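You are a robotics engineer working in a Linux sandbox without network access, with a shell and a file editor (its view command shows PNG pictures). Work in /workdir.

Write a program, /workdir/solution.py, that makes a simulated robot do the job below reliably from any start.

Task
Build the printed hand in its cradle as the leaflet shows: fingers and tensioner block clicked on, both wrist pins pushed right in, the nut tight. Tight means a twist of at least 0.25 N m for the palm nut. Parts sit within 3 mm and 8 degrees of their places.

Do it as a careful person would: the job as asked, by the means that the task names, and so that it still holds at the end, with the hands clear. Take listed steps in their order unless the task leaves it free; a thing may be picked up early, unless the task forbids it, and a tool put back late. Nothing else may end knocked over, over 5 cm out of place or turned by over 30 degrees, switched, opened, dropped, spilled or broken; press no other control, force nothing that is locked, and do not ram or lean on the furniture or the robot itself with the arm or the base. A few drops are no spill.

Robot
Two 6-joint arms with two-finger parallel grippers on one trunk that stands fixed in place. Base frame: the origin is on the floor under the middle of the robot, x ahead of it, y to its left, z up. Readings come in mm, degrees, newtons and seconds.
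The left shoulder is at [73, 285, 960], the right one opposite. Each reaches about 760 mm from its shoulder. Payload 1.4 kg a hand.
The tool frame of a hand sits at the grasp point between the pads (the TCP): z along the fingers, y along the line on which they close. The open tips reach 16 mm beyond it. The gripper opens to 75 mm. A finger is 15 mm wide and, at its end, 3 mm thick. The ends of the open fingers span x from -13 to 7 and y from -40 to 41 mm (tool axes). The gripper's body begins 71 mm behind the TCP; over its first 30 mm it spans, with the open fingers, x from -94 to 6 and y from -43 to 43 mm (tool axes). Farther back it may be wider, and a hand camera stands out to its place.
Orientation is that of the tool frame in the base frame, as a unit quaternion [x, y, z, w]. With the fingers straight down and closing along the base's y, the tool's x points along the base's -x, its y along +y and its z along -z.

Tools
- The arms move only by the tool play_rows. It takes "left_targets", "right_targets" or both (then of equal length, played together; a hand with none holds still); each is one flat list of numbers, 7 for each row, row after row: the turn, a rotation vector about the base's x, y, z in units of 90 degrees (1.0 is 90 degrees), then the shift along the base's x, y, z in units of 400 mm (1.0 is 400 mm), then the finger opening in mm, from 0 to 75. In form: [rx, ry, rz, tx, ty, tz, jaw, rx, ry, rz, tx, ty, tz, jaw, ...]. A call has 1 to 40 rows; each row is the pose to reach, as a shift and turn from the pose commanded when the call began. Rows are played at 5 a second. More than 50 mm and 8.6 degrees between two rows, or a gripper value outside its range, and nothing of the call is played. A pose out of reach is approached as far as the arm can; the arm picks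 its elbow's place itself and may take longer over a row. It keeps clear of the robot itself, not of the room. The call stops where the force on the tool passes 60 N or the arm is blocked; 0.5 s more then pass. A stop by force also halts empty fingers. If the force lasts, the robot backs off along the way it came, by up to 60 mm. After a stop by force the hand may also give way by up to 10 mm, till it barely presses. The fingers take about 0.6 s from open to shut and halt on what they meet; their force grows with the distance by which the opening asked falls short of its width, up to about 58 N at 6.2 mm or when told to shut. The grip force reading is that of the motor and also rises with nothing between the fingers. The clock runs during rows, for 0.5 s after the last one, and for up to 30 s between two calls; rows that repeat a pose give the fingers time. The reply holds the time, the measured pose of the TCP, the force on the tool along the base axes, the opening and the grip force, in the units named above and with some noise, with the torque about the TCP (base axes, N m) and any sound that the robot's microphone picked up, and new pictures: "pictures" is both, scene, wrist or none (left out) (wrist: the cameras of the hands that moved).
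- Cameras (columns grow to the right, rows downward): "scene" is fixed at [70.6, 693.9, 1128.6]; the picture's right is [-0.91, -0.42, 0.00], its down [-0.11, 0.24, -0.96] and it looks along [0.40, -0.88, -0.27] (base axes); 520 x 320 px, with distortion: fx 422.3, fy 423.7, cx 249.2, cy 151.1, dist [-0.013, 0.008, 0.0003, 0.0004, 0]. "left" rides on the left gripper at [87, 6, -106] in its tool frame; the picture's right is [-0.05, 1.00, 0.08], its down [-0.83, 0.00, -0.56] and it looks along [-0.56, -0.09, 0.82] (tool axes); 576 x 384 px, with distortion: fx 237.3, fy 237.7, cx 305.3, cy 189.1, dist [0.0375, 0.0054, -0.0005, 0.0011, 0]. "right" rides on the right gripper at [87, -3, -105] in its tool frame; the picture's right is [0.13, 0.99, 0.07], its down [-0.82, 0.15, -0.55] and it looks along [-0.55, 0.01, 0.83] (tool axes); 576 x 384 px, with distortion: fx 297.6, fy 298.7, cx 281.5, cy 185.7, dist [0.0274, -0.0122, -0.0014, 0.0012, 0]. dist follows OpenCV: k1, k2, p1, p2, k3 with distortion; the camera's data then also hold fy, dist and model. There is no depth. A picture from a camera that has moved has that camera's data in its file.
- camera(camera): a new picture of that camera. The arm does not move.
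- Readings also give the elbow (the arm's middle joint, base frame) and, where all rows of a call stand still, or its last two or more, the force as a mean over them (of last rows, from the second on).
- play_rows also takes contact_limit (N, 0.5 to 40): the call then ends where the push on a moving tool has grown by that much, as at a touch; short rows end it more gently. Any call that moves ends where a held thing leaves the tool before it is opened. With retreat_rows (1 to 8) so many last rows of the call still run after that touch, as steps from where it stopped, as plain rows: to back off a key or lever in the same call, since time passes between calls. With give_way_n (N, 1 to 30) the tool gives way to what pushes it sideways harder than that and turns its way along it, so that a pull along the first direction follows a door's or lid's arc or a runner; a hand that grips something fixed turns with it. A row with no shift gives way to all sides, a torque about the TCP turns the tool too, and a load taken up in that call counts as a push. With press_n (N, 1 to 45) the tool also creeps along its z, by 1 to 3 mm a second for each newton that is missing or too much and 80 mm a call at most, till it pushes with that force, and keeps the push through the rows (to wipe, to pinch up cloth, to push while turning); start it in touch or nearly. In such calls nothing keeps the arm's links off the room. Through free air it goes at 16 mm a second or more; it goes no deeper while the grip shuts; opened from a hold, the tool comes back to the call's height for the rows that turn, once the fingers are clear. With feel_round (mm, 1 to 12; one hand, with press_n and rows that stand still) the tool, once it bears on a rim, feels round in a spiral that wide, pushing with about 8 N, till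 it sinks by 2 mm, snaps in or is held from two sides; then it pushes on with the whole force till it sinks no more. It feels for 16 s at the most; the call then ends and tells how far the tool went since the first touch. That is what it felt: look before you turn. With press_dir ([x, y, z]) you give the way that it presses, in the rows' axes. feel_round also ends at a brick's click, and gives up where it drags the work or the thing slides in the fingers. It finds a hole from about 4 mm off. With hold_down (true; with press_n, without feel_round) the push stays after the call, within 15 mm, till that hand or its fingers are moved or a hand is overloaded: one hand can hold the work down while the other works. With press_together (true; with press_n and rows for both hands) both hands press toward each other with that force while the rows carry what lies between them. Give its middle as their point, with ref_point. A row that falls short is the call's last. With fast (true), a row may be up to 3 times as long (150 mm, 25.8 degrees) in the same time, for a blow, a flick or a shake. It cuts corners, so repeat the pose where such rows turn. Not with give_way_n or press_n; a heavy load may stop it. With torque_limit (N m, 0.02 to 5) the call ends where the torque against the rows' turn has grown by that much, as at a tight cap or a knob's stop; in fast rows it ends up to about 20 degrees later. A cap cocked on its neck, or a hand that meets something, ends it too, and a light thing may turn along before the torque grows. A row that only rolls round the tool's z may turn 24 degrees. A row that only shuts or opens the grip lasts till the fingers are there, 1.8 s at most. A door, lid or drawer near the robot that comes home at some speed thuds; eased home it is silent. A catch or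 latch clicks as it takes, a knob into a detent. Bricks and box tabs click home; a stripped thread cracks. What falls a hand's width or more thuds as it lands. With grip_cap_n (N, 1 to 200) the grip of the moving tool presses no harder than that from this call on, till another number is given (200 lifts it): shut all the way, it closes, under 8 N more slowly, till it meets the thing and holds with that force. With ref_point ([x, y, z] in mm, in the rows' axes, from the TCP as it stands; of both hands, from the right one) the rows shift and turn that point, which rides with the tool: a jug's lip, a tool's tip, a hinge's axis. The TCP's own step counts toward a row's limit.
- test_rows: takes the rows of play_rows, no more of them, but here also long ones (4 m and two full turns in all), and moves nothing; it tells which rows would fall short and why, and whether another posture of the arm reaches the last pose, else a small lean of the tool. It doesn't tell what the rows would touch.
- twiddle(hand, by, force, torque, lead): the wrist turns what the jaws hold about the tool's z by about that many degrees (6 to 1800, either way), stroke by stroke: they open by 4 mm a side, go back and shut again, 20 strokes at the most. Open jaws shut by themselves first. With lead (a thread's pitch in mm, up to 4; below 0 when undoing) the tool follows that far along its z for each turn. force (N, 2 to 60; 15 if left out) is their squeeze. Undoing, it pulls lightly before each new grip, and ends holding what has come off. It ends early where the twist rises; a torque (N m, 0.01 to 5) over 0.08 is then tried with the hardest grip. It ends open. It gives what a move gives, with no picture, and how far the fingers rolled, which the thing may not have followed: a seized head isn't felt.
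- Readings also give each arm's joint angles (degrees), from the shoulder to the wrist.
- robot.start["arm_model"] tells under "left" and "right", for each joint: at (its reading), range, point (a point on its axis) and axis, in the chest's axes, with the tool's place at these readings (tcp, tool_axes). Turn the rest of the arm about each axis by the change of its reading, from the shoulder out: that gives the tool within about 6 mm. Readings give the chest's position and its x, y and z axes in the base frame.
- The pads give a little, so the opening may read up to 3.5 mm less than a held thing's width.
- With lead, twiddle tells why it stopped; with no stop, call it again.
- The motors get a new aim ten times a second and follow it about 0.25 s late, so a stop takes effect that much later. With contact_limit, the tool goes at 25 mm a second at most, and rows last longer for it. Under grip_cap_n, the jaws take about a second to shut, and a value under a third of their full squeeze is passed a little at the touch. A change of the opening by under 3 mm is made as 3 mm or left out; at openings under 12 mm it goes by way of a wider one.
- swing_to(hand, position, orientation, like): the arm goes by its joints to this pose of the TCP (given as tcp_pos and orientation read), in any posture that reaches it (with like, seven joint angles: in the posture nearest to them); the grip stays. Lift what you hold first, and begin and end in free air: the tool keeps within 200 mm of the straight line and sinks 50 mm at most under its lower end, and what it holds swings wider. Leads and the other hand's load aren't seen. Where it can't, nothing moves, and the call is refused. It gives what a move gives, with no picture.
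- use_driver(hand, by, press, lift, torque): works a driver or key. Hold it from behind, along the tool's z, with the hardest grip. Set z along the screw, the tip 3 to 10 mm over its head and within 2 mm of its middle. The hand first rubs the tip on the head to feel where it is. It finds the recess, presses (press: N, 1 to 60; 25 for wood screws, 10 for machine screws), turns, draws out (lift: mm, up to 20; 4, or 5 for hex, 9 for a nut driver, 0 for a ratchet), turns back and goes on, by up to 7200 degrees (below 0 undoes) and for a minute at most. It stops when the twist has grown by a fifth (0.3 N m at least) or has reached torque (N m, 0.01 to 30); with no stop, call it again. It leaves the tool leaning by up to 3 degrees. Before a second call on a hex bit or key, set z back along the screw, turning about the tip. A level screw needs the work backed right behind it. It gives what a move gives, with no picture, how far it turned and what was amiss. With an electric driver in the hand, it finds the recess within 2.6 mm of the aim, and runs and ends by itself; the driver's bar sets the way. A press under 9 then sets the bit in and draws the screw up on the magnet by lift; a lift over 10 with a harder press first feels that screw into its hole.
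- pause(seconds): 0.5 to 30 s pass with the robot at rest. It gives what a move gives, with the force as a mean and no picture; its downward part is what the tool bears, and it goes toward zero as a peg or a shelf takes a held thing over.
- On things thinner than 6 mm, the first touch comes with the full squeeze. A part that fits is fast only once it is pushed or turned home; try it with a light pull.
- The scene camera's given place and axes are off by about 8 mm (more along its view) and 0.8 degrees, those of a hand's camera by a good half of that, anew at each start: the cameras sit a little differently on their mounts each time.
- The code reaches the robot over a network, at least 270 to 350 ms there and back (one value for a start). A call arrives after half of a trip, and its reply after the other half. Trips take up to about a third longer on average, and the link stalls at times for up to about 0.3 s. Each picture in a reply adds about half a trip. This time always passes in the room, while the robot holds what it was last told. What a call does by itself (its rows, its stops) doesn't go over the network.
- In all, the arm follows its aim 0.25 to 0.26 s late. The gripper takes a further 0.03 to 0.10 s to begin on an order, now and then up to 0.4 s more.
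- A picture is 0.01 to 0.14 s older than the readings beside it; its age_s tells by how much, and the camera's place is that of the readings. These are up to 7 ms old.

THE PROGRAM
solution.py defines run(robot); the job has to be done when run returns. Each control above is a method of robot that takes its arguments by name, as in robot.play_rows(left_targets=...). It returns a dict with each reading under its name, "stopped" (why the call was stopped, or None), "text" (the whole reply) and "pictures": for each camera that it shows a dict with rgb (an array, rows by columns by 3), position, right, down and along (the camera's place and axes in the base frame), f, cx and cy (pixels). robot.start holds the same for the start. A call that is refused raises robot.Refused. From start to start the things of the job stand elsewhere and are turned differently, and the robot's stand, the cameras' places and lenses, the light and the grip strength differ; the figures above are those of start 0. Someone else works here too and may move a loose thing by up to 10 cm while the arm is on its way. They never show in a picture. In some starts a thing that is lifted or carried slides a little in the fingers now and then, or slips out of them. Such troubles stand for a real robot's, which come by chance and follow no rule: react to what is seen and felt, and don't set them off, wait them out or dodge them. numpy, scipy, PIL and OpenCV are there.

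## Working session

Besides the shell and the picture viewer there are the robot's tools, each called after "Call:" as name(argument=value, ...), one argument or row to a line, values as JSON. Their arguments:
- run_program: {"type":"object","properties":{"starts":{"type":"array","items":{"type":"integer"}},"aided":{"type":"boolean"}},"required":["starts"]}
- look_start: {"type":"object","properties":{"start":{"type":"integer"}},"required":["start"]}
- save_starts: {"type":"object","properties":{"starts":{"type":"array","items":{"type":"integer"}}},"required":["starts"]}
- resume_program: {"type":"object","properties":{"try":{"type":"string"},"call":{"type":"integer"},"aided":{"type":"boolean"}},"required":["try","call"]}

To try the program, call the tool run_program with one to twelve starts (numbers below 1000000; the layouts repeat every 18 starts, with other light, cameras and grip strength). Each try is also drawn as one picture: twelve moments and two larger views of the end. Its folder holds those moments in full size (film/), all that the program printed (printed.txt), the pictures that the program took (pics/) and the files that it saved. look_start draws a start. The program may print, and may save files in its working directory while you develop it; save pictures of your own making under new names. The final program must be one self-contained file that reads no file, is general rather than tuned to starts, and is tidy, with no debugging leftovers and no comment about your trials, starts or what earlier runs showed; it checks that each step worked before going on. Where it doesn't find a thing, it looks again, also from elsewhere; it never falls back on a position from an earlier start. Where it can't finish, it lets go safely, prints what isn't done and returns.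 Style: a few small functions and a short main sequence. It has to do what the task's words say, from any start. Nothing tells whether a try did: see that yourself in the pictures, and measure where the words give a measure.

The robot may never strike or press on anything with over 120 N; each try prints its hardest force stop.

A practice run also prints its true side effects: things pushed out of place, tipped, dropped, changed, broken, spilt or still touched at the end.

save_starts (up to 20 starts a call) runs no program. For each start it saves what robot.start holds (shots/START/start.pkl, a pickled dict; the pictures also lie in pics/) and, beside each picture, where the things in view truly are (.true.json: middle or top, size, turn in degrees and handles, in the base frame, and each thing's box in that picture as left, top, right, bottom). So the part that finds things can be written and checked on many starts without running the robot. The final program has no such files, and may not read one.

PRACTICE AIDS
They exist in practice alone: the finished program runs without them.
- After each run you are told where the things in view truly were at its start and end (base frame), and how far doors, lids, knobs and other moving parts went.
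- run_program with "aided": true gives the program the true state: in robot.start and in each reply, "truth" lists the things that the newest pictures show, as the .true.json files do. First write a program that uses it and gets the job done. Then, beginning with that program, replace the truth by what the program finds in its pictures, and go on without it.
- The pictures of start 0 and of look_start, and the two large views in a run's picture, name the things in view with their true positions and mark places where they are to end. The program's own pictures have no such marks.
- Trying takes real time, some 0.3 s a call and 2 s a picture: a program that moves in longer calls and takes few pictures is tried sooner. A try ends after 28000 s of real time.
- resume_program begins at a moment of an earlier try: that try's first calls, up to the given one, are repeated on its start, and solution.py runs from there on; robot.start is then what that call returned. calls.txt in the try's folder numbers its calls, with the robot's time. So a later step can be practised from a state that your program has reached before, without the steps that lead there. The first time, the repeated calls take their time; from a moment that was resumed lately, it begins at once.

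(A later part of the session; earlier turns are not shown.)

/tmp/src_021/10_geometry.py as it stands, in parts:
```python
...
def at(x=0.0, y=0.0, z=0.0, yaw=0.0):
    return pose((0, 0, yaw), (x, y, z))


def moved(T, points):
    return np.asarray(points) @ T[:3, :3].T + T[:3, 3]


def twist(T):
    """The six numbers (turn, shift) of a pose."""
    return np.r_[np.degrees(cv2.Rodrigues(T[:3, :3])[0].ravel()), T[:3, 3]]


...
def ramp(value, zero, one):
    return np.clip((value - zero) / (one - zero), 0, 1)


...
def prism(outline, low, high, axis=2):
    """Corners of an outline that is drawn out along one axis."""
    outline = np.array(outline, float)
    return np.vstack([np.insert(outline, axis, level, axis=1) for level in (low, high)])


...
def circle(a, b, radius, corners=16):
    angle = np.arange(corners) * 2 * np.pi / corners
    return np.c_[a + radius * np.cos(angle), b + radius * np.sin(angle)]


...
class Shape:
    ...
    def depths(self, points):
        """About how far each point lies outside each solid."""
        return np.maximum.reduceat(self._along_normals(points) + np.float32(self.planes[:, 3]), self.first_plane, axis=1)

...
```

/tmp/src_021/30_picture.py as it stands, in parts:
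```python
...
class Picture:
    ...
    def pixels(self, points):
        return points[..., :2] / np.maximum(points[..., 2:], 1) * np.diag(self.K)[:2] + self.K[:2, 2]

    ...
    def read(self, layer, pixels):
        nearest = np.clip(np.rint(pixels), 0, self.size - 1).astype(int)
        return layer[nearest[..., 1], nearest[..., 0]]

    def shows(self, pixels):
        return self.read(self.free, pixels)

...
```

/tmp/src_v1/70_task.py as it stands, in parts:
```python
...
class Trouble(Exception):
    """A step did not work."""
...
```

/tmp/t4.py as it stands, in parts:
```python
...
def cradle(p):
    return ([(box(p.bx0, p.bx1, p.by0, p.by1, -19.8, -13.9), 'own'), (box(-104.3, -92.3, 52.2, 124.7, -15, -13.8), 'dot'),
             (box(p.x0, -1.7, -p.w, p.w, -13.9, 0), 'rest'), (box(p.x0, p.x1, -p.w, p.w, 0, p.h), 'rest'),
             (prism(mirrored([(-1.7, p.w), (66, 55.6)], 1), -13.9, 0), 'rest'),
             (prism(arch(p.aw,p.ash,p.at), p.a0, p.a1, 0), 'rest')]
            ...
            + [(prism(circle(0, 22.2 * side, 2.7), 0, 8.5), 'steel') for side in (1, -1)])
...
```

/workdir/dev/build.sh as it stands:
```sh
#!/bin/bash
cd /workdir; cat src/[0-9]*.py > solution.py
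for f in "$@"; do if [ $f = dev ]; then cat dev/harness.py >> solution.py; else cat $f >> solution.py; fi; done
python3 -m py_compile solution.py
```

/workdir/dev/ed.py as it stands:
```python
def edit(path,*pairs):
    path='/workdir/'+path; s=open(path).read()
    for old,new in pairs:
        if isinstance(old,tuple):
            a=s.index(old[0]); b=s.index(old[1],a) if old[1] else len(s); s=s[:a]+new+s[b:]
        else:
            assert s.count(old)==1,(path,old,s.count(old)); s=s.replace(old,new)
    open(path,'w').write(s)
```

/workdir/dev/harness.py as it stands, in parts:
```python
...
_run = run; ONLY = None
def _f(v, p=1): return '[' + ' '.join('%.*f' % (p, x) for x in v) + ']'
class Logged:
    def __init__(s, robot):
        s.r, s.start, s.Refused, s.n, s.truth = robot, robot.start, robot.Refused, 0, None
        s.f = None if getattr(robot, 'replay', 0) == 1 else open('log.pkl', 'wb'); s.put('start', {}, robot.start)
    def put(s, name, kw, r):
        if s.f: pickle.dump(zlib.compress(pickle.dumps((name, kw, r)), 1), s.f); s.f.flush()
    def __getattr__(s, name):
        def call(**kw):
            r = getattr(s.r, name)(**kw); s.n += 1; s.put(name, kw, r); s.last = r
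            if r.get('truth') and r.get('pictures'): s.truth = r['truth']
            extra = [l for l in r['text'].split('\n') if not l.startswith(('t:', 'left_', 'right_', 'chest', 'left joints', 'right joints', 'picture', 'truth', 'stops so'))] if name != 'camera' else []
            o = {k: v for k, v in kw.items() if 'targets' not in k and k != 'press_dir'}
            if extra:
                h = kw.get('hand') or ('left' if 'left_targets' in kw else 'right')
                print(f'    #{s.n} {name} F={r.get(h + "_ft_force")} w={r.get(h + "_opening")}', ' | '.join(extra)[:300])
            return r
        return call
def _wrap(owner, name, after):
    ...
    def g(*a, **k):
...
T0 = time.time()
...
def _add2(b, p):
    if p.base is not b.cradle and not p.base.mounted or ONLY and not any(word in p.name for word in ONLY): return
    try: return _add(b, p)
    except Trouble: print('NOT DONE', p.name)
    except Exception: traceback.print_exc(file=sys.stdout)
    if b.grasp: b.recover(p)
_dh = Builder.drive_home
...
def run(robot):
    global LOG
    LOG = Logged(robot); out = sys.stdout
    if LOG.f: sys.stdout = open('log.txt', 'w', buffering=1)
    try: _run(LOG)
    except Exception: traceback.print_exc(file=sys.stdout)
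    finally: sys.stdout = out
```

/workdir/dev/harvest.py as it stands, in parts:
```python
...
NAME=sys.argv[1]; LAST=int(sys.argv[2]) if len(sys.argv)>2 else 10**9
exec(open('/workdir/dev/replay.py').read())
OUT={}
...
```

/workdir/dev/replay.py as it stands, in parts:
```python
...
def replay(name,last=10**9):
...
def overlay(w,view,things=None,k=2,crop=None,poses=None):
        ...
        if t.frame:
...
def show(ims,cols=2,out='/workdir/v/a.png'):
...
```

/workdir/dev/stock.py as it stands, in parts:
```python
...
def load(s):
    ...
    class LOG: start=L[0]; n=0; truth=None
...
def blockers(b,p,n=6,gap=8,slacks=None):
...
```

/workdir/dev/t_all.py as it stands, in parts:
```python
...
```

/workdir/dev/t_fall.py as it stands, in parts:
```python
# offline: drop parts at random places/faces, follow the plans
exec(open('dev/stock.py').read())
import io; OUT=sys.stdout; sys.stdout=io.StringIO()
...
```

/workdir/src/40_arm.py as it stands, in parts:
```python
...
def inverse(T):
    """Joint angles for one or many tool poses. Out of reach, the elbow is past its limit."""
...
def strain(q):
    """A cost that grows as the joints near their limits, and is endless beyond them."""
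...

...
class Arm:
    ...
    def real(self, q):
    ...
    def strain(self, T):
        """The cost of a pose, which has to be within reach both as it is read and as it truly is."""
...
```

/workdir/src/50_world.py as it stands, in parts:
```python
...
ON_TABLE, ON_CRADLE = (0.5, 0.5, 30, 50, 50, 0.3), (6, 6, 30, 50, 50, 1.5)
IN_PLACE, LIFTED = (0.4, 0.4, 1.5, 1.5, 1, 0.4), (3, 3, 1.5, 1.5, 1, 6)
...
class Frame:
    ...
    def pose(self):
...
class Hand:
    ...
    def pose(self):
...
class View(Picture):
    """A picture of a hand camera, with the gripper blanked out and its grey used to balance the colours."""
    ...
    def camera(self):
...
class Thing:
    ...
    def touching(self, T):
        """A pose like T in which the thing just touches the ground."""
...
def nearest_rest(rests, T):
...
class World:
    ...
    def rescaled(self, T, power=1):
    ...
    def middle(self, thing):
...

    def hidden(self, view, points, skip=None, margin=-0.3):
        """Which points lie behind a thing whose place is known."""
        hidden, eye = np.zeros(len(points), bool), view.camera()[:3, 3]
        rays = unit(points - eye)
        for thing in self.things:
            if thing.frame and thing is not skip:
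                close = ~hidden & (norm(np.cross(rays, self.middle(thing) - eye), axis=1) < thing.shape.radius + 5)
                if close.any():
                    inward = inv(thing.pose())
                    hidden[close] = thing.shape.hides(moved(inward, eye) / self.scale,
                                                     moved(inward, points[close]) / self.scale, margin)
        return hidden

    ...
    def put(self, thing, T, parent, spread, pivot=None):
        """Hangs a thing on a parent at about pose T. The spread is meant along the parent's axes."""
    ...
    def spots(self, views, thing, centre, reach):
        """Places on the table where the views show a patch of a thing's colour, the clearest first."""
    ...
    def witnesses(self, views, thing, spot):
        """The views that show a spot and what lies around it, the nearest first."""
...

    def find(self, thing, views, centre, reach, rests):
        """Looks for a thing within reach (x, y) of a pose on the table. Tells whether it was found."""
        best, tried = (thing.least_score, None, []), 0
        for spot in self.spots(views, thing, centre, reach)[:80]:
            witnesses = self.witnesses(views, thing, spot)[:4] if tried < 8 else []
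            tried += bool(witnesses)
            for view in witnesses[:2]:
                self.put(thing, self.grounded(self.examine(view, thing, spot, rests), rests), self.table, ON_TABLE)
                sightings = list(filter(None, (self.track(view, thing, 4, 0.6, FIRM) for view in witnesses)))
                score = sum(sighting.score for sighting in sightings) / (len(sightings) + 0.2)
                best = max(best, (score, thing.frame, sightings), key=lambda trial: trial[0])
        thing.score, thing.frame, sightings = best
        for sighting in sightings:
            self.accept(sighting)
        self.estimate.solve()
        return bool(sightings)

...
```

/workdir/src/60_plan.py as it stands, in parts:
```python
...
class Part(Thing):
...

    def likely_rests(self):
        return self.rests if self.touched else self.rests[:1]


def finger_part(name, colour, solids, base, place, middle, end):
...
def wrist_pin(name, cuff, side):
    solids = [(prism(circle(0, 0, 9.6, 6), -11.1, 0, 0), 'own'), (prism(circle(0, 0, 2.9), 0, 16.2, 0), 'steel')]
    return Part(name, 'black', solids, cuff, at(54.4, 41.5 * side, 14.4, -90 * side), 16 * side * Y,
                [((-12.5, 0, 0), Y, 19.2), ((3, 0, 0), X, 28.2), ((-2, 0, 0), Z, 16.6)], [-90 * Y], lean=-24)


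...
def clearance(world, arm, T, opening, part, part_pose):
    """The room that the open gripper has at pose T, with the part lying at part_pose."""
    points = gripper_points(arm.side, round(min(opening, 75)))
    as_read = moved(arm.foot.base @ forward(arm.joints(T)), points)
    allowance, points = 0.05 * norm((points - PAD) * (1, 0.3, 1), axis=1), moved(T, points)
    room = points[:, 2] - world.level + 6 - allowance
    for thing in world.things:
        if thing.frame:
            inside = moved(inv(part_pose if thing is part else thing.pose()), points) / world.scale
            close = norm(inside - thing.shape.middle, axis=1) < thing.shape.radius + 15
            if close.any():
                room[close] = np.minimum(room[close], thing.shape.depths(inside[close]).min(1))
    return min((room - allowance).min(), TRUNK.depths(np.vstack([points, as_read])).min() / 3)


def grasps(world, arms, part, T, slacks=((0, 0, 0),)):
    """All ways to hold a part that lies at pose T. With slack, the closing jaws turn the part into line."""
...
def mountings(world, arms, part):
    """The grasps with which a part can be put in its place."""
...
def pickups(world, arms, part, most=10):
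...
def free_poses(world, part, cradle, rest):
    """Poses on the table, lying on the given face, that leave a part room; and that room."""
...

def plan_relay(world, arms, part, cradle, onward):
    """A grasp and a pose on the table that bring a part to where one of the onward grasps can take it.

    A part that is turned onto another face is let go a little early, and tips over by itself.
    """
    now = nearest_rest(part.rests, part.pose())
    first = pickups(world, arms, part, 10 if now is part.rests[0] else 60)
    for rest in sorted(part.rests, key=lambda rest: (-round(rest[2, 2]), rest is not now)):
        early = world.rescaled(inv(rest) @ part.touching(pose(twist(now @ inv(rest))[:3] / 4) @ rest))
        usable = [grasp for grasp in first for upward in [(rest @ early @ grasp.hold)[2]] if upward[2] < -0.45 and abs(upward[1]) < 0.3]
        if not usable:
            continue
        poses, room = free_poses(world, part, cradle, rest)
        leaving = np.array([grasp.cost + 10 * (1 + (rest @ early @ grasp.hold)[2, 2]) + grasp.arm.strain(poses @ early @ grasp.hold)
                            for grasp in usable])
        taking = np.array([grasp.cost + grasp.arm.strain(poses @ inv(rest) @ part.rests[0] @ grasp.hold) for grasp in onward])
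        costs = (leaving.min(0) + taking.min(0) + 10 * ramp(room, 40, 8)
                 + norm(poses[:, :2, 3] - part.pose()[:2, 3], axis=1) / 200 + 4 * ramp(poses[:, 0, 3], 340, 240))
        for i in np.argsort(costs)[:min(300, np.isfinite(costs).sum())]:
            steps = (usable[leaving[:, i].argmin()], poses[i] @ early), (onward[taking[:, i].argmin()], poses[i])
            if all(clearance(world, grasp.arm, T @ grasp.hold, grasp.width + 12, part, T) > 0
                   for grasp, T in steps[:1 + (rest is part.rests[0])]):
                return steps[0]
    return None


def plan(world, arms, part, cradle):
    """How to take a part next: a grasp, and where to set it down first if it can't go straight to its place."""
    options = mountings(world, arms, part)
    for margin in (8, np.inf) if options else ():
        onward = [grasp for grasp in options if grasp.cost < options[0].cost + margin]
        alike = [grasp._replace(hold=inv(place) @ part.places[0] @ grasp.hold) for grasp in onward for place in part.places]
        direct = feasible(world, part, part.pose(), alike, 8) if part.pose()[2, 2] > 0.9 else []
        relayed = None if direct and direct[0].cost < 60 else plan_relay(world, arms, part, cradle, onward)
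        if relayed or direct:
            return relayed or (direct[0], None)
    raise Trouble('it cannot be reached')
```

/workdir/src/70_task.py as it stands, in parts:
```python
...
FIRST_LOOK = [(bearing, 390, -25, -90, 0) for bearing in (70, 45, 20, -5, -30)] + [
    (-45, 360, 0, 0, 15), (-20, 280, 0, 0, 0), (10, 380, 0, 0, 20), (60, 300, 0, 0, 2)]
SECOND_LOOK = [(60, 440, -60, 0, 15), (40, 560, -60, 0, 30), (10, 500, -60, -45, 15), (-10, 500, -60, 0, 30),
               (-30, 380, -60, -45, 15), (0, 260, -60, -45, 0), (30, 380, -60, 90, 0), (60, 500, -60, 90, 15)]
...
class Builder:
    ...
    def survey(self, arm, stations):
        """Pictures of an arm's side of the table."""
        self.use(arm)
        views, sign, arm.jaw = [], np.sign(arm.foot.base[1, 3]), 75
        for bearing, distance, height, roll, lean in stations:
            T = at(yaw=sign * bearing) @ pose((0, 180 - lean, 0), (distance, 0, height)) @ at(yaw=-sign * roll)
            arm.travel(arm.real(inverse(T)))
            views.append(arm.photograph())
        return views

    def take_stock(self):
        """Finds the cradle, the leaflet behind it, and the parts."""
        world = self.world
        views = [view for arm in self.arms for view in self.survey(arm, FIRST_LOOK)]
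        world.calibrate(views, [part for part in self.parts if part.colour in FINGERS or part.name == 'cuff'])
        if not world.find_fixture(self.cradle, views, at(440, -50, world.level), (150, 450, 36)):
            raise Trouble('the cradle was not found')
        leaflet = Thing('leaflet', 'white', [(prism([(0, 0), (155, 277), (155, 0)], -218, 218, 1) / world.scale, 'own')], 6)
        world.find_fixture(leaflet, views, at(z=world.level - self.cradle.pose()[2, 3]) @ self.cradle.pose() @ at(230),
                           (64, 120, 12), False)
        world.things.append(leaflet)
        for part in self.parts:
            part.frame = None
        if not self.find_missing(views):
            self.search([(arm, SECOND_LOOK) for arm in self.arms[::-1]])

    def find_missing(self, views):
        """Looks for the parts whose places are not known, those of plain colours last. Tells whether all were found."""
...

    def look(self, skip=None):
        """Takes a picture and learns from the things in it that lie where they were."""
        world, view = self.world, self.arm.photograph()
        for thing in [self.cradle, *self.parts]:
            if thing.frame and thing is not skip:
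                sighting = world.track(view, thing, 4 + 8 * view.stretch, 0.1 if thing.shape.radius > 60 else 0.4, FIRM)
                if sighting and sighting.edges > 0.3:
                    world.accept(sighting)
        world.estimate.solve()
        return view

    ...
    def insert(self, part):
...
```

```bash
cd /workdir && cat > /tmp/e5.py <<'EOF'
import sys; sys.path.insert(0,'dev')
from ed import edit
edit('src/60_plan.py',
("((-2, 0, 0), Z, 16.6)", "((-2, 0, 0), Y, 18)"),
(("def plan_relay", "def plan(world"), '''def has_room(world, part, grasp, T):
    return clearance(world, grasp.arm, T @ grasp.hold, grasp.width + 12, part, T) > 0


def tipping(world, part, options, before, after):
    """A part that is turned from one face to another is let go a little early, and tips over by itself.

    Returns its pose at that moment, seen from where it comes to lie, and the grasps that can get it there.
    """
    early = world.rescaled(inv(after) @ part.touching(pose(twist(before @ inv(after))[:3] / 4) @ after))
    afield = at(1500, 0, world.level) @ world.rescaled(after) @ early
    return early, [grasp for grasp in options for upward in [(afield @ grasp.hold)[2]]
                   if upward[2] < -0.45 and abs(upward[1]) < 0.3 and has_room(world, part, grasp, afield)]


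def plan_relay(world, arms, part, cradle, mounting):
    """A grasp and a pose on the table that bring a part nearer to where one of the mounting grasps can take it."""
    now = nearest_rest(part.rests, part.pose())
    first = pickups(world, arms, part, 10 if now is part.rests[0] else 60)
    for rest in sorted(part.rests, key=lambda rest: (-round(rest[2, 2]), rest is not now)):
        early, usable = tipping(world, part, first, now, rest)
        onward = [grasp for better in part.rests if round(better[2, 2] - rest[2, 2]) == 1
                  for grasp in tipping(world, part, grasps(world, arms, part, rest), rest, better)[1]] or mounting
        if not usable:
            continue
        poses, room = free_poses(world, part, cradle, rest)
        leaving = np.array([grasp.cost + 10 * (1 + (rest @ early @ grasp.hold)[2, 2]) + grasp.arm.strain(poses @ early @ grasp.hold)
                            for grasp in usable])
        taking = np.array([grasp.cost + grasp.arm.strain(poses @ grasp.hold) for grasp in onward])
        costs = (leaving.min(0) + taking.min(0) + 10 * ramp(room, 40, 8)
                 + norm(poses[:, :2, 3] - part.pose()[:2, 3], axis=1) / 200 + 4 * ramp(poses[:, 0, 3], 340, 240))
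        for i in np.argsort(costs)[:min(300, np.isfinite(costs).sum())]:
            grasp, T = usable[leaving[:, i].argmin()], poses[i] @ early
            if has_room(world, part, grasp, T) and has_room(world, part, onward[taking[:, i].argmin()], poses[i]):
                return grasp, T
    return None


'''))
EOF
python3 /tmp/e5.py; dev/build.sh dev; rm /tmp/fail*.p
(timeout 560 python3 dev/t_fall.py 0 2 18 20 22 > /tmp/f1.txt 2>&1 &  timeout 560 python3 dev/t_fall.py 1 2 19 21 23 > /tmp/f2.txt 2>&1; wait); cat /tmp/f1.txt /tmp/f2.txt
```

```text
18 0:r 0:r 3:r3r2l0r 3:r2l0r 3^:r1l0r 2:r2r0r 0:r 2^:r0r 3:r1r0r 3:r1r0r 2^:r0r 3:r1l0r 2^:r2r0r 1^:r0r 2^:r0r 0:r0r 3:r1r0r 3:r3r2r0r 2:l0r 2:l2l0r 0^:r0r 1:r1r0r 1:r0r 0:r 0^:r 0:r 0:r 0:r 0:r 0:l0r 1:FAIL(first wrist pin [92 -113 -9 -25 90]) 1^:r0r 0:r 1^:FAIL(second wrist pin [-38 -6 11 -25 90]) 3:r2r0r 1^:r0r t=41
20 0^:r 0:r0r 3:r2r0r 2:r2r0r 0:r0r 2^:r2r0r 0:r 3:r1r0r 0:r 0:r0r 2:r0r 2:r0r 2^:r2r0r 3:r1r0r 2:l0r 2:l2r0r 0^:r0r 1:r0r 3:r2r0r 1:r1r0r 2:r2l0r 2:r2r0r 1^:r1r0r 1:r1r0r 0:r 0:r 0^:r 0^:r 0^:r 0:r 1^:FAIL(first wrist pin [77 70 -2 148 90]) 0^:r0r 0:r 1:r0r 3:r1r0r 3:r1r0r t=80
22 0:r0r 0^:r 3:r1l0r 1:r1l0r 2:r2r0r 2^:r2r0r 3^:r1l0r 1:l1l0r 2:r2r0r 1^:r1r0r 3:r1r0r 1:r0r 2^:r2r0r 2:r2r0r 0^:r 3^:r3r1r0r 2:r0r 3:r3r1r0r 3^:r1r0r 0:r0r 2:r2r0r 2:r0r 0:r 2^:r2r0r 0:r 0^:r 0:r 0:r 0:r 0:l0r 1^:FAIL(first wrist pin [-30 7 10 -121 90]) 0:r0r 0:r 0:r0r 3:r1r0r 0:r t=127
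19 0:r 0:l0r 1:r0r 3:r1r0r 2:r2r0r 2:r2r0r 1^:l0r 2:r2r0r 2:r0r 1:r0r 0:r 1:r0r 0:l0r 2:l0r 0:r0r 0^:r0r 2:r0r 2^:r0r 3:r1r0r 0:r 0^:r0r 2:r0r 2^:r2r0r 0:r 0^:r 0:r 0:r 0:r 0:r 0^:r 1:r0r 0:r 0^:r0r 0:r0r 3:r1r0r 1^:r0r t=24
21 0:r 0:r0r 2:r0r 3:l1r0r 3:l2r0r 2:r0r 3^:r3r1l0r 0:r 1:r0r 2:r2r0r 3^:l1r0r 2^:r0r 2:r0r 1^:r1r0r 3:r2r0r 3:r3r1r0r 1:r0r 2:r0r 0:r 2:r0r 3:r1r0r 3:r1r0r 1^:l0r 2:r2r0r 0:r 0:r 0:r 0:r 0:r0r 0:r 0:r 0^:r 0:r 0:r 0:r 1:r1r0r t=53
23 0:l0r 0^:r0r 1:r1r0r 3:r1l0r 2:r2r0r 3:r3r1r0r 0:r 2:r0r 1:r1r0r 1:r1r0r 2^:r2r0r 0:r0r 0:r 1:l1l0r 2:r2r0r 2:r2r0r 3:r2r0r 3:r2r0r 1:l0r 3:r1r0r 0:r 0^:r0r 2^:r2r0r 0:r0r 0:r 0:r 0:r 0:r 0:r 0:r0r 1:l0r 0:r 1:r0r 1:r0r 3:r1r0r 1:r0r t=85
```

```bash
cd /workdir && cat > /tmp/t2.py <<'EOF'
exec(open('dev/stock.py').read())
import io; OUT=sys.stdout
for f in ('18_15','20_15'):
    s,n,T=pickle.load(open('/tmp/fail%s.p'%f,'rb')); b,w=load(s); p=b.parts[n]
    for q in b.parts[:n]: w.put(q,q.base.pose()@w.rescaled(q.places[0]),q.base,IN_PLACE)
    w.put(p,T,w.table,ON_TABLE)
    print(T[2,3]-w.level,len(mountings(w,b.arms,p)),len(pickups(w,b.arms,p,60)))
    blockers(b,p,3)
EOF
python3 /tmp/t2.py | cut -c1-220
```

```text
10.887785333591523 7 7
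   right w18 (-24, 0, -20) z [ 0.3  0.7 -0.7] x [-0.3 -0.6 -0.8] st 0 [-19.  57.  61.  50. -45. -80.] [('table/trunk', 12.0)]
   right w18 (12, 0, -20) z [ 0.3  0.4 -0.9] x [0.5 0.7 0.5] st 0 [-21.  56.  70.  43. -26. 103.] [('table/trunk', 10.5)]
   right w18 (-12, 0, -20) z [ 0.3  0.4 -0.9] x [-0.5 -0.7 -0.5] st 0 [-12.  54.  62.  48. -25. -67.] [('table/trunk', 10.3)]
14.714567227418797 7 3
   right w16 (0, 0, 0) z [-0.1 -0.1 -1. ] x [-0.9 -0.4  0.1] st 0 [  5.  49.  71.  68.   1. -19.] [('table/trunk', 12.8)]
   right w16 (0, 0, 0) z [-0.2 -0.1 -1. ] x [-0.9 -0.4  0.2] st 2 [  6.  55.  62.  77.   3. -18.] [('table/trunk', 12.8)]
   right w16 (0, 0, 20) z [ 0.  0. -1.] x [-1.  -0.1 -0. ] st 0 [ 2. 45. 79. 59. -1. -2.] [('table/trunk', 12.6)]
```

```bash
cd /workdir && cat >> /tmp/t2.py <<'EOF'
    rest=p.rests[1]; e,on=tipping(w,p,grasps(w,b.arms,p,rest),rest,p.rests[0])
    print([(round(g.width),round(g.cost),round(np.degrees(np.arcsin(-(rest@g.hold)[2,0])))) for g in on if g.arm.side=='left'])
EOF
python3 /tmp/t2.py | cut -c1-220 | grep '^\['
```

```text
[(19, 29, 30), (19, 36, 36), (19, 44, 42), (19, 52, 48), (19, 61, 54), (19, 71, 60), (19, 9, -54), (19, 6, -48), (19, 3, -42), (19, 1, -36), (19, 0, -30), (19, 0, -24), (18, 33, 30), (18, 40, 36), (18, 48, 42), (18, 56, 
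[(17, 29, 30), (17, 36, 36), (17, 44, 42), (17, 52, 48), (17, 61, 54), (17, 71, 60), (17, 9, -54), (17, 6, -48), (17, 3, -42), (17, 1, -36), (17, 0, -30), (17, 0, -24), (16, 33, 30), (16, 40, 36), (16, 48, 42), (16, 56, 
```

```bash
cd /workdir && cat > /tmp/e6.py <<'EOF'
import sys; sys.path.insert(0,'dev')
from ed import edit
edit('src/60_plan.py',
(("    afield = at(1500", "def plan_relay"), '''    afield = at(1500, 0, world.level) @ [world.rescaled(before), world.rescaled(after) @ early]
    return early, [grasp for grasp in options for upward in [(afield[1] @ grasp.hold)[2]]
                   if upward[2] < -0.45 and abs(upward[1]) < 0.3 and all(has_room(world, part, grasp, T) for T in afield)]


'''))
EOF
python3 /tmp/e6.py; dev/build.sh dev; cat > /tmp/t3.py <<'EOF'
exec(open('/workdir/dev/replay.py').read())
VIEWS=[]
_wrap(Arm,'photograph',lambda out,arm: VIEWS.append(out))
b=replay('021_start39',78); w=b.world; p=b.parts[7]
spot=np.array([175,-756,w.level+9])
print(moved(inv(b.cradle.pose()),spot))
S=w.spots(VIEWS[:18],p,b.cradle.pose()@at(85),(315,660)); print(S[:8])
for i,v in enumerate(VIEWS):
    px=v.pixels(moved(inv(v.camera()),spot))
    if -30<px[0]<600 and -30<px[1]<420: print(i,v.arm.side,px,v.shows(px),bool(w.witnesses([v],p,spot)))
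show([overlay(w,VIEWS[i],k=1) for i in (9,10,17,18)])
EOF
(timeout 500 python3 dev/t_all.py 18 19 20 21 22 23 24 25 26 29 30 32 > /tmp/f1.txt 2>&1 & python3 /tmp/t3.py 2>&1 | tail -22; wait); cat /tmp/f1.txt
```

```text
#77 t=44 PLAN palm at [215 -126 734 17 0] right cost 6 w 13 lean -6  
[-143.1 -414.3   -8.3]
[[ 163.3 -752.   744.4]
 [ 282.2 -489.   744.4]
 [ 422.2   61.3  744.4]
 [ 742.8 -382.8  744.4]
 [ 722.6 -180.1  744.4]
 [ 744.9  173.2  744.4]
 [ 623.8 -411.4  744.4]
 [ 630.8 -538.1  744.4]]
1 left [ 15.4 355.2] True False
2 left [142.1 384. ] False False
3 left [258.5 400.7] False False
4 left [384.1 391. ] False False
5 left [ 57.5 266. ] True False
9 right [226.7  -9.3] False False
17 right [196.2 142.7] False False
18 right [145.4 -13.9] False False
24 right [234.1 272.7] True True
25 right [193.7 174.5] False False
30 left [157.8 372.9] False False
31 left [  0.2 364.9] False False
18 r3 r8r2/R0,15 r2/R0,9 r0r2/R0,9 r4/R0,10 r0r2/R0,9 r8/R0,9 r5/R7,3 r10/R3,15 l0r3/R1,9 r21r2/R0,9 r3 r5 r16r2/245 l11r5 r8 r4 r2
19 l3r4 ?/R0,15 r2r2/R0,15 r8/R0,15 r2/R0,15 r11/R0,9 r2/R0,9 r5r2/R0,9 l2r2/R0,9 r0r2/R0,9 r2/R0,9 r5r3 r5 r1/238 r9 r14 r23r2 r4
20 r7 r6r2/R0,15 r3/R0,15 r2/R0,15 l0r2/R0,15 r3/R0,9 r0r2/R0,9 l0r2/R0,9 r2/R0,9 r2/R0,9 r57r2/R0,9 r4 r5 r1/238 r6 r2 r2 r2
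21 r6 r4/R0,15 r2/R0,15 r2/R0,15 r3/R0,15 r2/R0,9 r2/R0,15 r2/R0,9 r0r2/R0,9 r2/R0,9 r9r2/R0,9 r40r3 r5 r1/245 l12r6 r2 r5 ?
22 r2 r4r2/R0,15 r2/R0,9 r0r2/R0,9 r2/R0,10 r0r2/R0,9 r2/R0,9 r1r2/R0,9 r3/R0,9 r3/R0,9 r2/R0,9 r14 r5 r1/238 r11 r2 r10r2 r3
23 r5 r0r1/R0,15 r1/R0,9 r2/R0,9 r6/R0,15 r14r1/R0,9 l0r1/R0,9 r0r1/R0,9 r1/R0,9 r2/R0,9 r15r1/R0,9 r3 r5 r1/238 l16r5 l0r2 r3 r2
24 l3r4 r4/R1,21 r10r4/R0,27 ?/R0,27 r6r4/R0,27 r0r2/R0,15 r10r4/R0,33 r5/R1,39 r6/R0,33 r0r5/R1,45 ?/R0,15 ? r7 l0r1/238 l31r7 r10r2 r6r2 r2
25 l10 l4/L0,15 l9l3/L1,15 l3/L1,15 l3/L0,15 l16/L0,9 l9l3/L1,9 r12l3/L0,21 r0l3/L0,21 l7l3/L0,15 l0l3/L0,9 l3 l5 r0l1/238 l13l6 l4 l6l2 l4
26 r4r2 r14/R0,15 r4/R0,15 r13r2/R0,9 r0r2/R0,15 r0r2/R0,9 r0r2/R0,9 r4/R0,9 l6r2/R0,9 l0r2/R0,9 r3r2/R0,9 r3 r5 r1/245 r10r5 r2 r3r2 r2
29 l3 l5/L0,27 r0l5/L1,33 r0l5/L1,33 l0l4/L1,27 r0l3/L0,15 l8/R10,45 r0l12/L1,45 r0l11/L0,45 r6l7/L0,39 l31l3/L0,15 r0l2 l10 l2/238 l14l5 r9l7 r59l2 l10
30 l3r8r4 r3/R1,21 r0r4/R0,33 r4/R0,33 r0r4/L6,33 r3/R0,15 r5/R0,33 r0r6/R0,33 r0r8/R1,39 r8/L3,39 r4/L1,21 r2r2 l21r9 l6r3/238 l3r9 l1r2 l0r12 r6
32 ? r0l1/L0,15 r0l1/L1,15 r0l1/L0,15 r9l1/L0,10 l1/L0,9 r1l2/L0,9 l2/L1,15 l0l2/L0,15 l2/L0,9 l6l1/L0,9 ? l5 l1/238 l5 l5 l2 l9
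```

View /workdir/v/a.png

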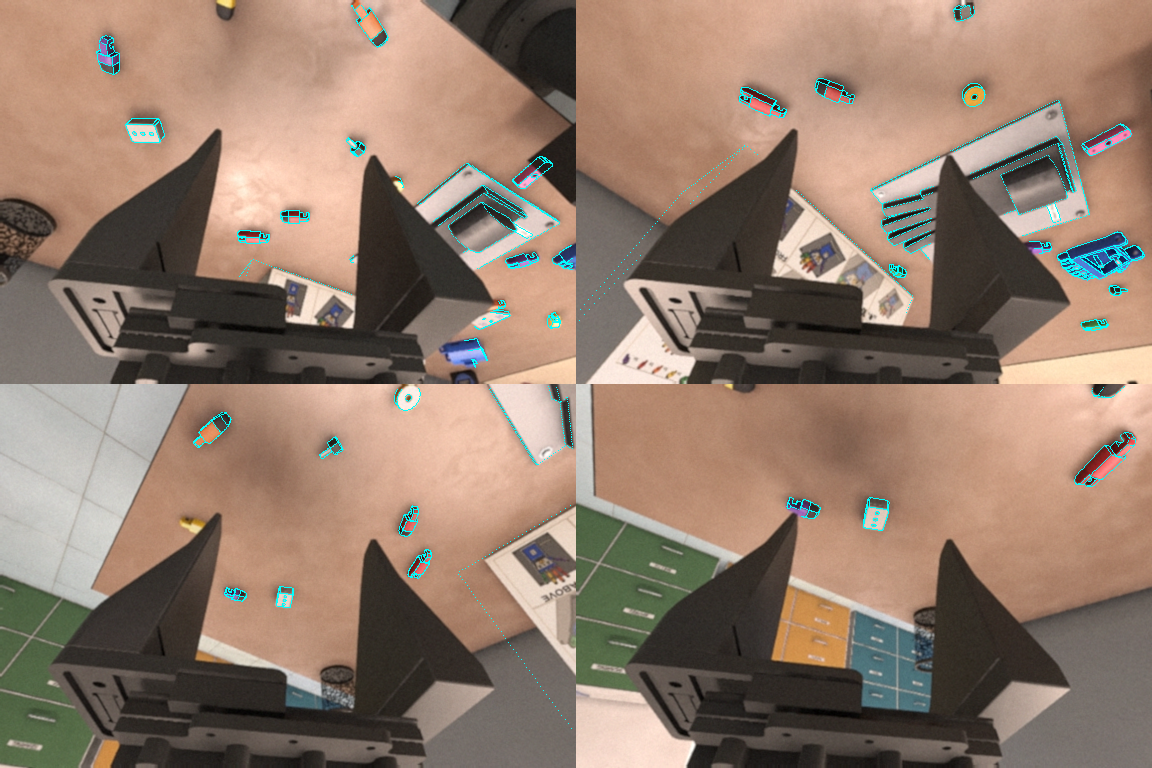

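```bash
cd /workdir && cat > dev/t_cover.py <<'EOF'
exec(open('dev/stock.py').read())
import io,glob; OUT=sys.stdout
P=[]
for f in glob.glob('shots/*/pics/*.true.json'):
    J=json.load(open(f)); J=J if isinstance(J,list) else J.get('things',J)
    P+=[t['centre'][:2] for t in J if 'centre' in t and any(k in t['name'] for k in ('link','tip','palm','cuff','pin','cover','bar','nut','tension'))]
P=np.unique(np.round(P,-1),axis=0); print(len(P),P.min(0),P.max(0))
print(sorted(round(json.load(open(f)).get('f',0)) for f in glob.glob('shots/*/pics/*t.json') if 'true' not in f))
xs,ys=np.arange(160,860,14),np.arange(-960,900,14)
def cover(b,w,stations):
    N=np.zeros((len(xs),len(ys)))
    G=np.array([[x,y,w.level+10] for x in xs for y in ys]); ring=prism(np.vstack([circle(0,0,k*28,6) for k in (0.3,0.7)]),0,0)
    for arm in b.arms:
        sign=np.sign(arm.foot.base[1,3]); data=dict(LOG.start['pictures'][arm.side]); data['f']=data['fy']=F; v=View(arm,data,75)
        for bearing,distance,height,roll,lean in stations:
            T=at(yaw=sign*bearing)@pose((0,180-lean,0),(distance,0,height))@at(yaw=-sign*roll)
            if strain(inverse(T))>20: print('strain',bearing,distance,strain(inverse(T)))
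            C=arm.real(inverse(T))@arm.bracket.pose(); s=moved(inv(C),G[:,None]+ring)
            share=(v.shows(v.pixels(s))&(s[...,2]>20)).mean(1)
            N+=((share>0.9)&(norm(G-C[:3,3],axis=1)<560)).reshape(N.shape)
    im=cv2.resize(np.uint8(np.minimum(N,3)*80),None,fx=7,fy=7,interpolation=cv2.INTER_NEAREST); im=np.dstack([im]*3)
    for x,y in P: cv2.circle(im,(int((y+967)/2),int((x-153)/2)),2,(255,0,0),-1)
    return im
F=310; b,w=load(18)
cv2.imwrite('v/a.png',np.vstack([cover(b,w,FIRST_LOOK),cover(b,w,FIRST_LOOK+SECOND_LOOK)])[...,::-1])
EOF
python3 dev/t_cover.py
```

```text
278 [ 140. -850.] [710. 650.]
[237, 237, 238, 242, 243, 245, 246, 246, 247, 249, 249, 254, 256, 256, 258, 261, 262, 262, 263, 265, 265, 265, 267, 267, 269, 272, 273, 273, 278, 280, 288, 290, 298, 305, 306, 306]
strain 70 390 inf
strain 45 390 inf
strain 20 390 inf
strain -5 390 inf
strain -30 390 inf
strain -20 280 inf
strain 60 300 inf
strain 70 390 inf
strain 45 390 inf
strain 20 390 inf
strain -5 390 inf
strain -30 390 inf
strain -20 280 inf
strain 60 300 inf
strain 70 390 inf
strain 45 390 inf
strain 20 390 inf
strain -5 390 inf
strain -30 390 inf
strain -20 280 inf
strain 60 300 inf
strain 70 390 inf
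strain 45 390 inf
strain 20 390 inf
strain -5 390 inf
strain -30 390 inf
strain -20 280 inf
strain 60 300 inf
```

View /workdir/v/a.png

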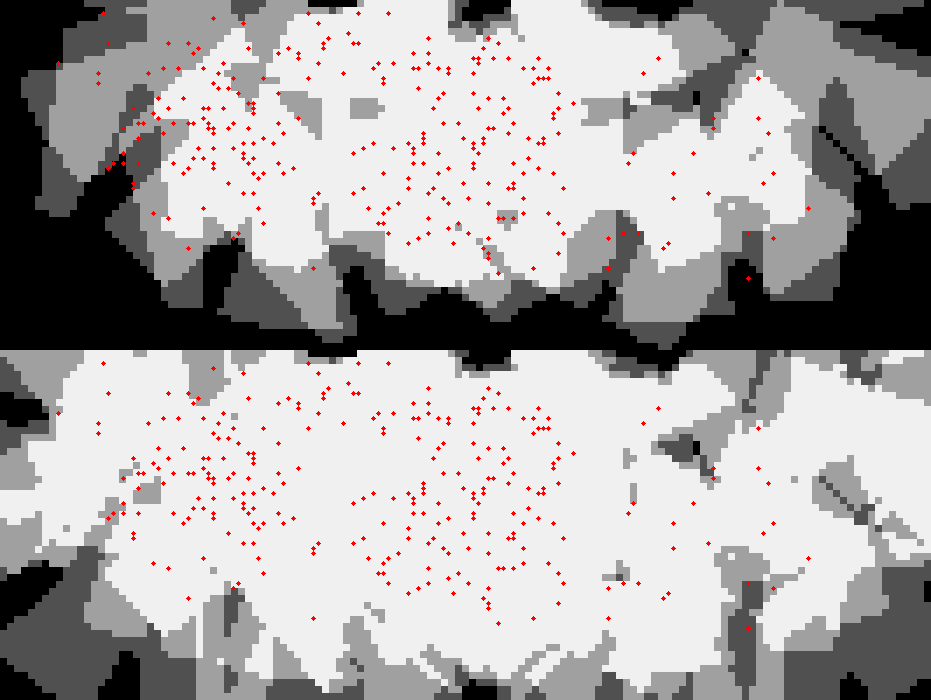

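```bash
cd /workdir && cat > /tmp/e7.py <<'EOF'
import sys; sys.path.insert(0,'dev')
from ed import edit
edit('src/70_task.py',
("    def take_stock(self):", '''    def nearest_arms(self, spot):
        return sorted(self.arms, key=lambda arm: norm(arm.foot.base[:3, 3] - spot))

    def circle_round(self, spot):
        """Pictures of a spot from three sides."""
        arm = self.nearest_arms(spot)[0]
        x, y, _ = (spot - arm.foot.base[:3, 3]) * np.sign(arm.foot.base[:3, 3])
        bearing, distance = np.degrees(np.arctan2(y, x)), np.clip(np.hypot(x, y), 240, 520)
        return self.survey(arm, [(bearing, distance, -60, roll, (distance - 220) / 10) for roll in (-70, 0, 70)])

    def take_stock(self):'''),
(("        if not self.find_missing(views):", "    def look(self"), '''        plain_last = sorted(self.parts, key=lambda part: (part.least_score, 'orange' in part.name, 'tip' not in part.name))
        for part in [part for part in plain_last if not world.find(part, views, *self.work_area())]:
            if not self.look_closer(part, views):
                self.search(part, world.middle(self.cradle), [SECOND_LOOK])

    def work_area(self):
        return self.cradle.pose() @ at(85), (315, 660)

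    def look_closer(self, part, views):
        """Goes to the clearest patches of a part's colour that no known thing accounts for. Tells whether it is there."""
        world = self.world
        spots = [spot for spot in world.spots(views, part, *self.work_area())[:20] if world.distances(spot[None]) > 10]
        return any(world.find(part, self.circle_round(spot), at(*spot), (80, 80)) for spot in spots[:2])

    def search(self, part, spot, rounds):
        """Looks for a part all over the table, beginning on the side of the given spot."""
        surveys = (self.survey(arm, stations) for arm in self.nearest_arms(spot) for stations in rounds)
        return any(self.world.find(part, views, *self.work_area()) or self.look_closer(part, views) for views in surveys)

    def locate(self, part, spot):
        """Looks for a part round a spot, first in the latest picture, and failing that everywhere."""
        area = at(*spot), (130 + part.shape.radius,) * 2
        if not (self.world.find(part, [self.arm.view], *area) or self.world.find(part, self.circle_round(spot), *area)
                or self.search(part, spot, [SECOND_LOOK, FIRST_LOOK])):
            raise Trouble('it was not found')

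'''))
edit('src/50_world.py',
("    def find(self, thing, views, centre, reach, rests):", "    def find(self, thing, views, centre, reach):"),
("        best, tried = (thing.least_score, None, []), 0\n", "        best, tried, rests = (thing.least_score, None, []), 0, thing.rests if thing.touched else thing.rests[:1]\n"),
("    def hidden(self, view", '''    def distances(self, points, part=None, part_pose=None):
        """How far points are from the known things, up to 15 mm. A part may be taken to lie at another pose."""
        distances = np.full(len(points), 15.0)
        for thing in self.things:
            if thing.frame:
                inside = moved(inv(part_pose if thing is part else thing.pose()), points) / self.scale
                close = norm(inside - thing.shape.middle, axis=1) < thing.shape.radius + 15
                if close.any():
                    distances[close] = np.minimum(distances[close], thing.shape.depths(inside[close]).min(1))
        return distances

    def hidden(self, view'''))
edit('src/60_plan.py',
(("    room = points[:, 2] - world.level + 6 - allowance", "    return min((room - allowance)"), "    room = np.minimum(points[:, 2] - world.level + 6 - allowance, world.distances(points, part, part_pose))\n"),
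("""
    def likely_rests(self):
        return self.rests if self.touched else self.rests[:1]
""", ""))
EOF
python3 /tmp/e7.py; dev/build.sh dev; timeout 300 python3 dev/t_all.py 18 29; grep -n "likely_rests\|find_missing" src/*.py; cat > /tmp/t4.py <<'EOF'
exec(open('/workdir/dev/replay.py').read())
b=replay('021_start47',135)
EOF
python3 /tmp/t4.py 2>&1 | grep -v 'hold\|confirm' | cut -c1-170 | tail -22
```

```text
18 r3 r8r2/R0,15 r2/R0,9 r0r2/R0,9 r4/R0,10 r0r2/R0,9 r8/R0,9 r5/R7,3 r10/R3,15 l0r3/R1,9 r21r2/R0,9 r3 r5 r16r2/245 l11r5 r8 r4 r2
29 l3 l5/L0,27 r0l5/L1,33 r0l5/L1,33 l0l4/L1,27 r0l3/L0,15 l8/R10,45 r0l12/L1,45 r0l11/L0,45 r6l7/L0,39 l31l3/L0,15 r0l2 l10 l2/238 l14l5 r9l7 r59l2 l10
         ~~~~^^^^^
  File "solution.py", line 1718, in run
    builder.add(part)
    ~~~~~~~~~~~^^^^^^
  File "solution.py", line 1790, in _add2
    if b.grasp: b.recover(p)
                ~~~~~~~~~^^^
  File "solution.py", line 1498, in recover
    self.set_down(part, plan_rest(world, arm, part, self.cradle))
    ~~~~~~~~~~~~~^^^^^^^^^^^^^^^^^^^^^^^^^^^^^^^^^^^^^^^^^^^^^^^^
  File "solution.py", line 1460, in set_down
  File "solution.py", line 1752, in g
    out = f(*a, **k); after(out, *a); return out
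    world, view = self.world, self.look(part)
                              ~~~~~~~~~^^^^^^
  File "solution.py", line 1370, in look
    world, view = self.world, self.arm.photograph()
                              ~~~~~~~~~~~~~~~~~~~^^
  File "solution.py", line 528, in photograph
    self.view = View(self, self.robot.camera(camera=self.side)['pictures'][self.side], self.opening)
                           ~~~~~~~~~~~~~~~~~~~~~~~~~~~~~~~~~~~~~~~~~~~~~~~^^^^^^^^^^^
KeyError: 'left'
```

```bash
cd /workdir && python3 /tmp/t4.py 2>&1 | grep -v 'hold\|^    \|File' | cut -c1-170 | head -22; grep PLAN runs/021_start47/log.txt | head -3
```

```text
STOCK scale 0.934 level 737.2 [502 149 756 -6 0] [725 140 737 -1 0] 0.49 0.36 0.40 0.48 0.45 0.38 0.31 0.46 0.40 0.46 0.38 0.53 0.69 0.62 0.67 0.51 0.46 0.45
#41 t=47 PLAN palm at [432 401 737 7 0] left cost 3 w 14 lean 6  
  #45 confirm True e=0.60 c=0.70 lat 0.3 ray 0.1 rot 0.5 | true [-0.1 0.4 -1.8] -83 0
  #48 confirm True e=0.65 c=0.66 lat 0.4 ray 0.2 rot 0.3 | true [-0.1 1.0 -1.8] -83 0
  #63 LOWER palm [-0.1 0.1 -0.2 -1.2 -0.3 6.4] base 
  #78 LOWER palm [0.2 -0.1 -0.2 -0.4 -0.2 2.1] base 
  #83 RESULT palm e=0.59 c=0.79 lat 2.1 ray -1.5 rot 0.4 [-0.0 -0.2 -0.3 0.8 0.1 0.2] | true [-1.9 -0.6 0.8] -96 0
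  #83 FAST palm True real=49
#83 t=50 PLAN green link at [505 546 736 59 0] left cost 5 w 15 lean 24  
  #85 confirm True e=0.67 c=0.66 lat 0.5 ray -0.8 rot 0.9 | true [1.5 -1.7 -0.6] -19 0
  #90 confirm True e=0.65 c=0.58 lat 0.2 ray -1.7 rot 1.1 | true [1.7 -1.5 -0.6] -19 0
green link: the hand was held up
green link: the hand was held up
green link: the hand was held up
Traceback (most recent call last):
KeyError: 'left'
Traceback (most recent call last):
KeyError: 'left'
#41 t=55 PLAN palm at [432 401 737 7 0] left cost 3 w 14 lean 6  
#83 t=58 PLAN green link at [505 546 736 59 0] left cost 5 w 15 lean 24  
#114 t=60 PLAN yellow link at [476 -273 736 135 0] right cost 0 w 15 lean 12  relay [410 -78 736 -90 0]
```

```bash
cd /workdir && python3 - <<'EOF'
import sys; sys.path.insert(0,'dev')
from ed import edit
edit('dev/harness.py',
("            r = getattr(s.r, name)(**kw); s.n += 1;", "            if s.n > 2100 or time.time() - T0 > 5400: raise Enough()\n            r = getattr(s.r, name)(**kw); s.n += 1;"),
("class Logged:", "class Enough(BaseException): pass\nclass Logged:"),
("    try: _run(LOG)\n", "    try: _run(LOG)\n    except Enough: print('ENOUGH Error')\n"),
("    except Exception: traceback.print_exc(file=sys.stdout)\n    if b.grasp", "    except Exception: traceback.print_exc(file=sys.stdout); raise Enough()\n    if b.grasp"))
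EOF
dev/build.sh dev; rm -rf /tmp/src_022; cp -r src /tmp/src_022
```

```text
(no output)
```

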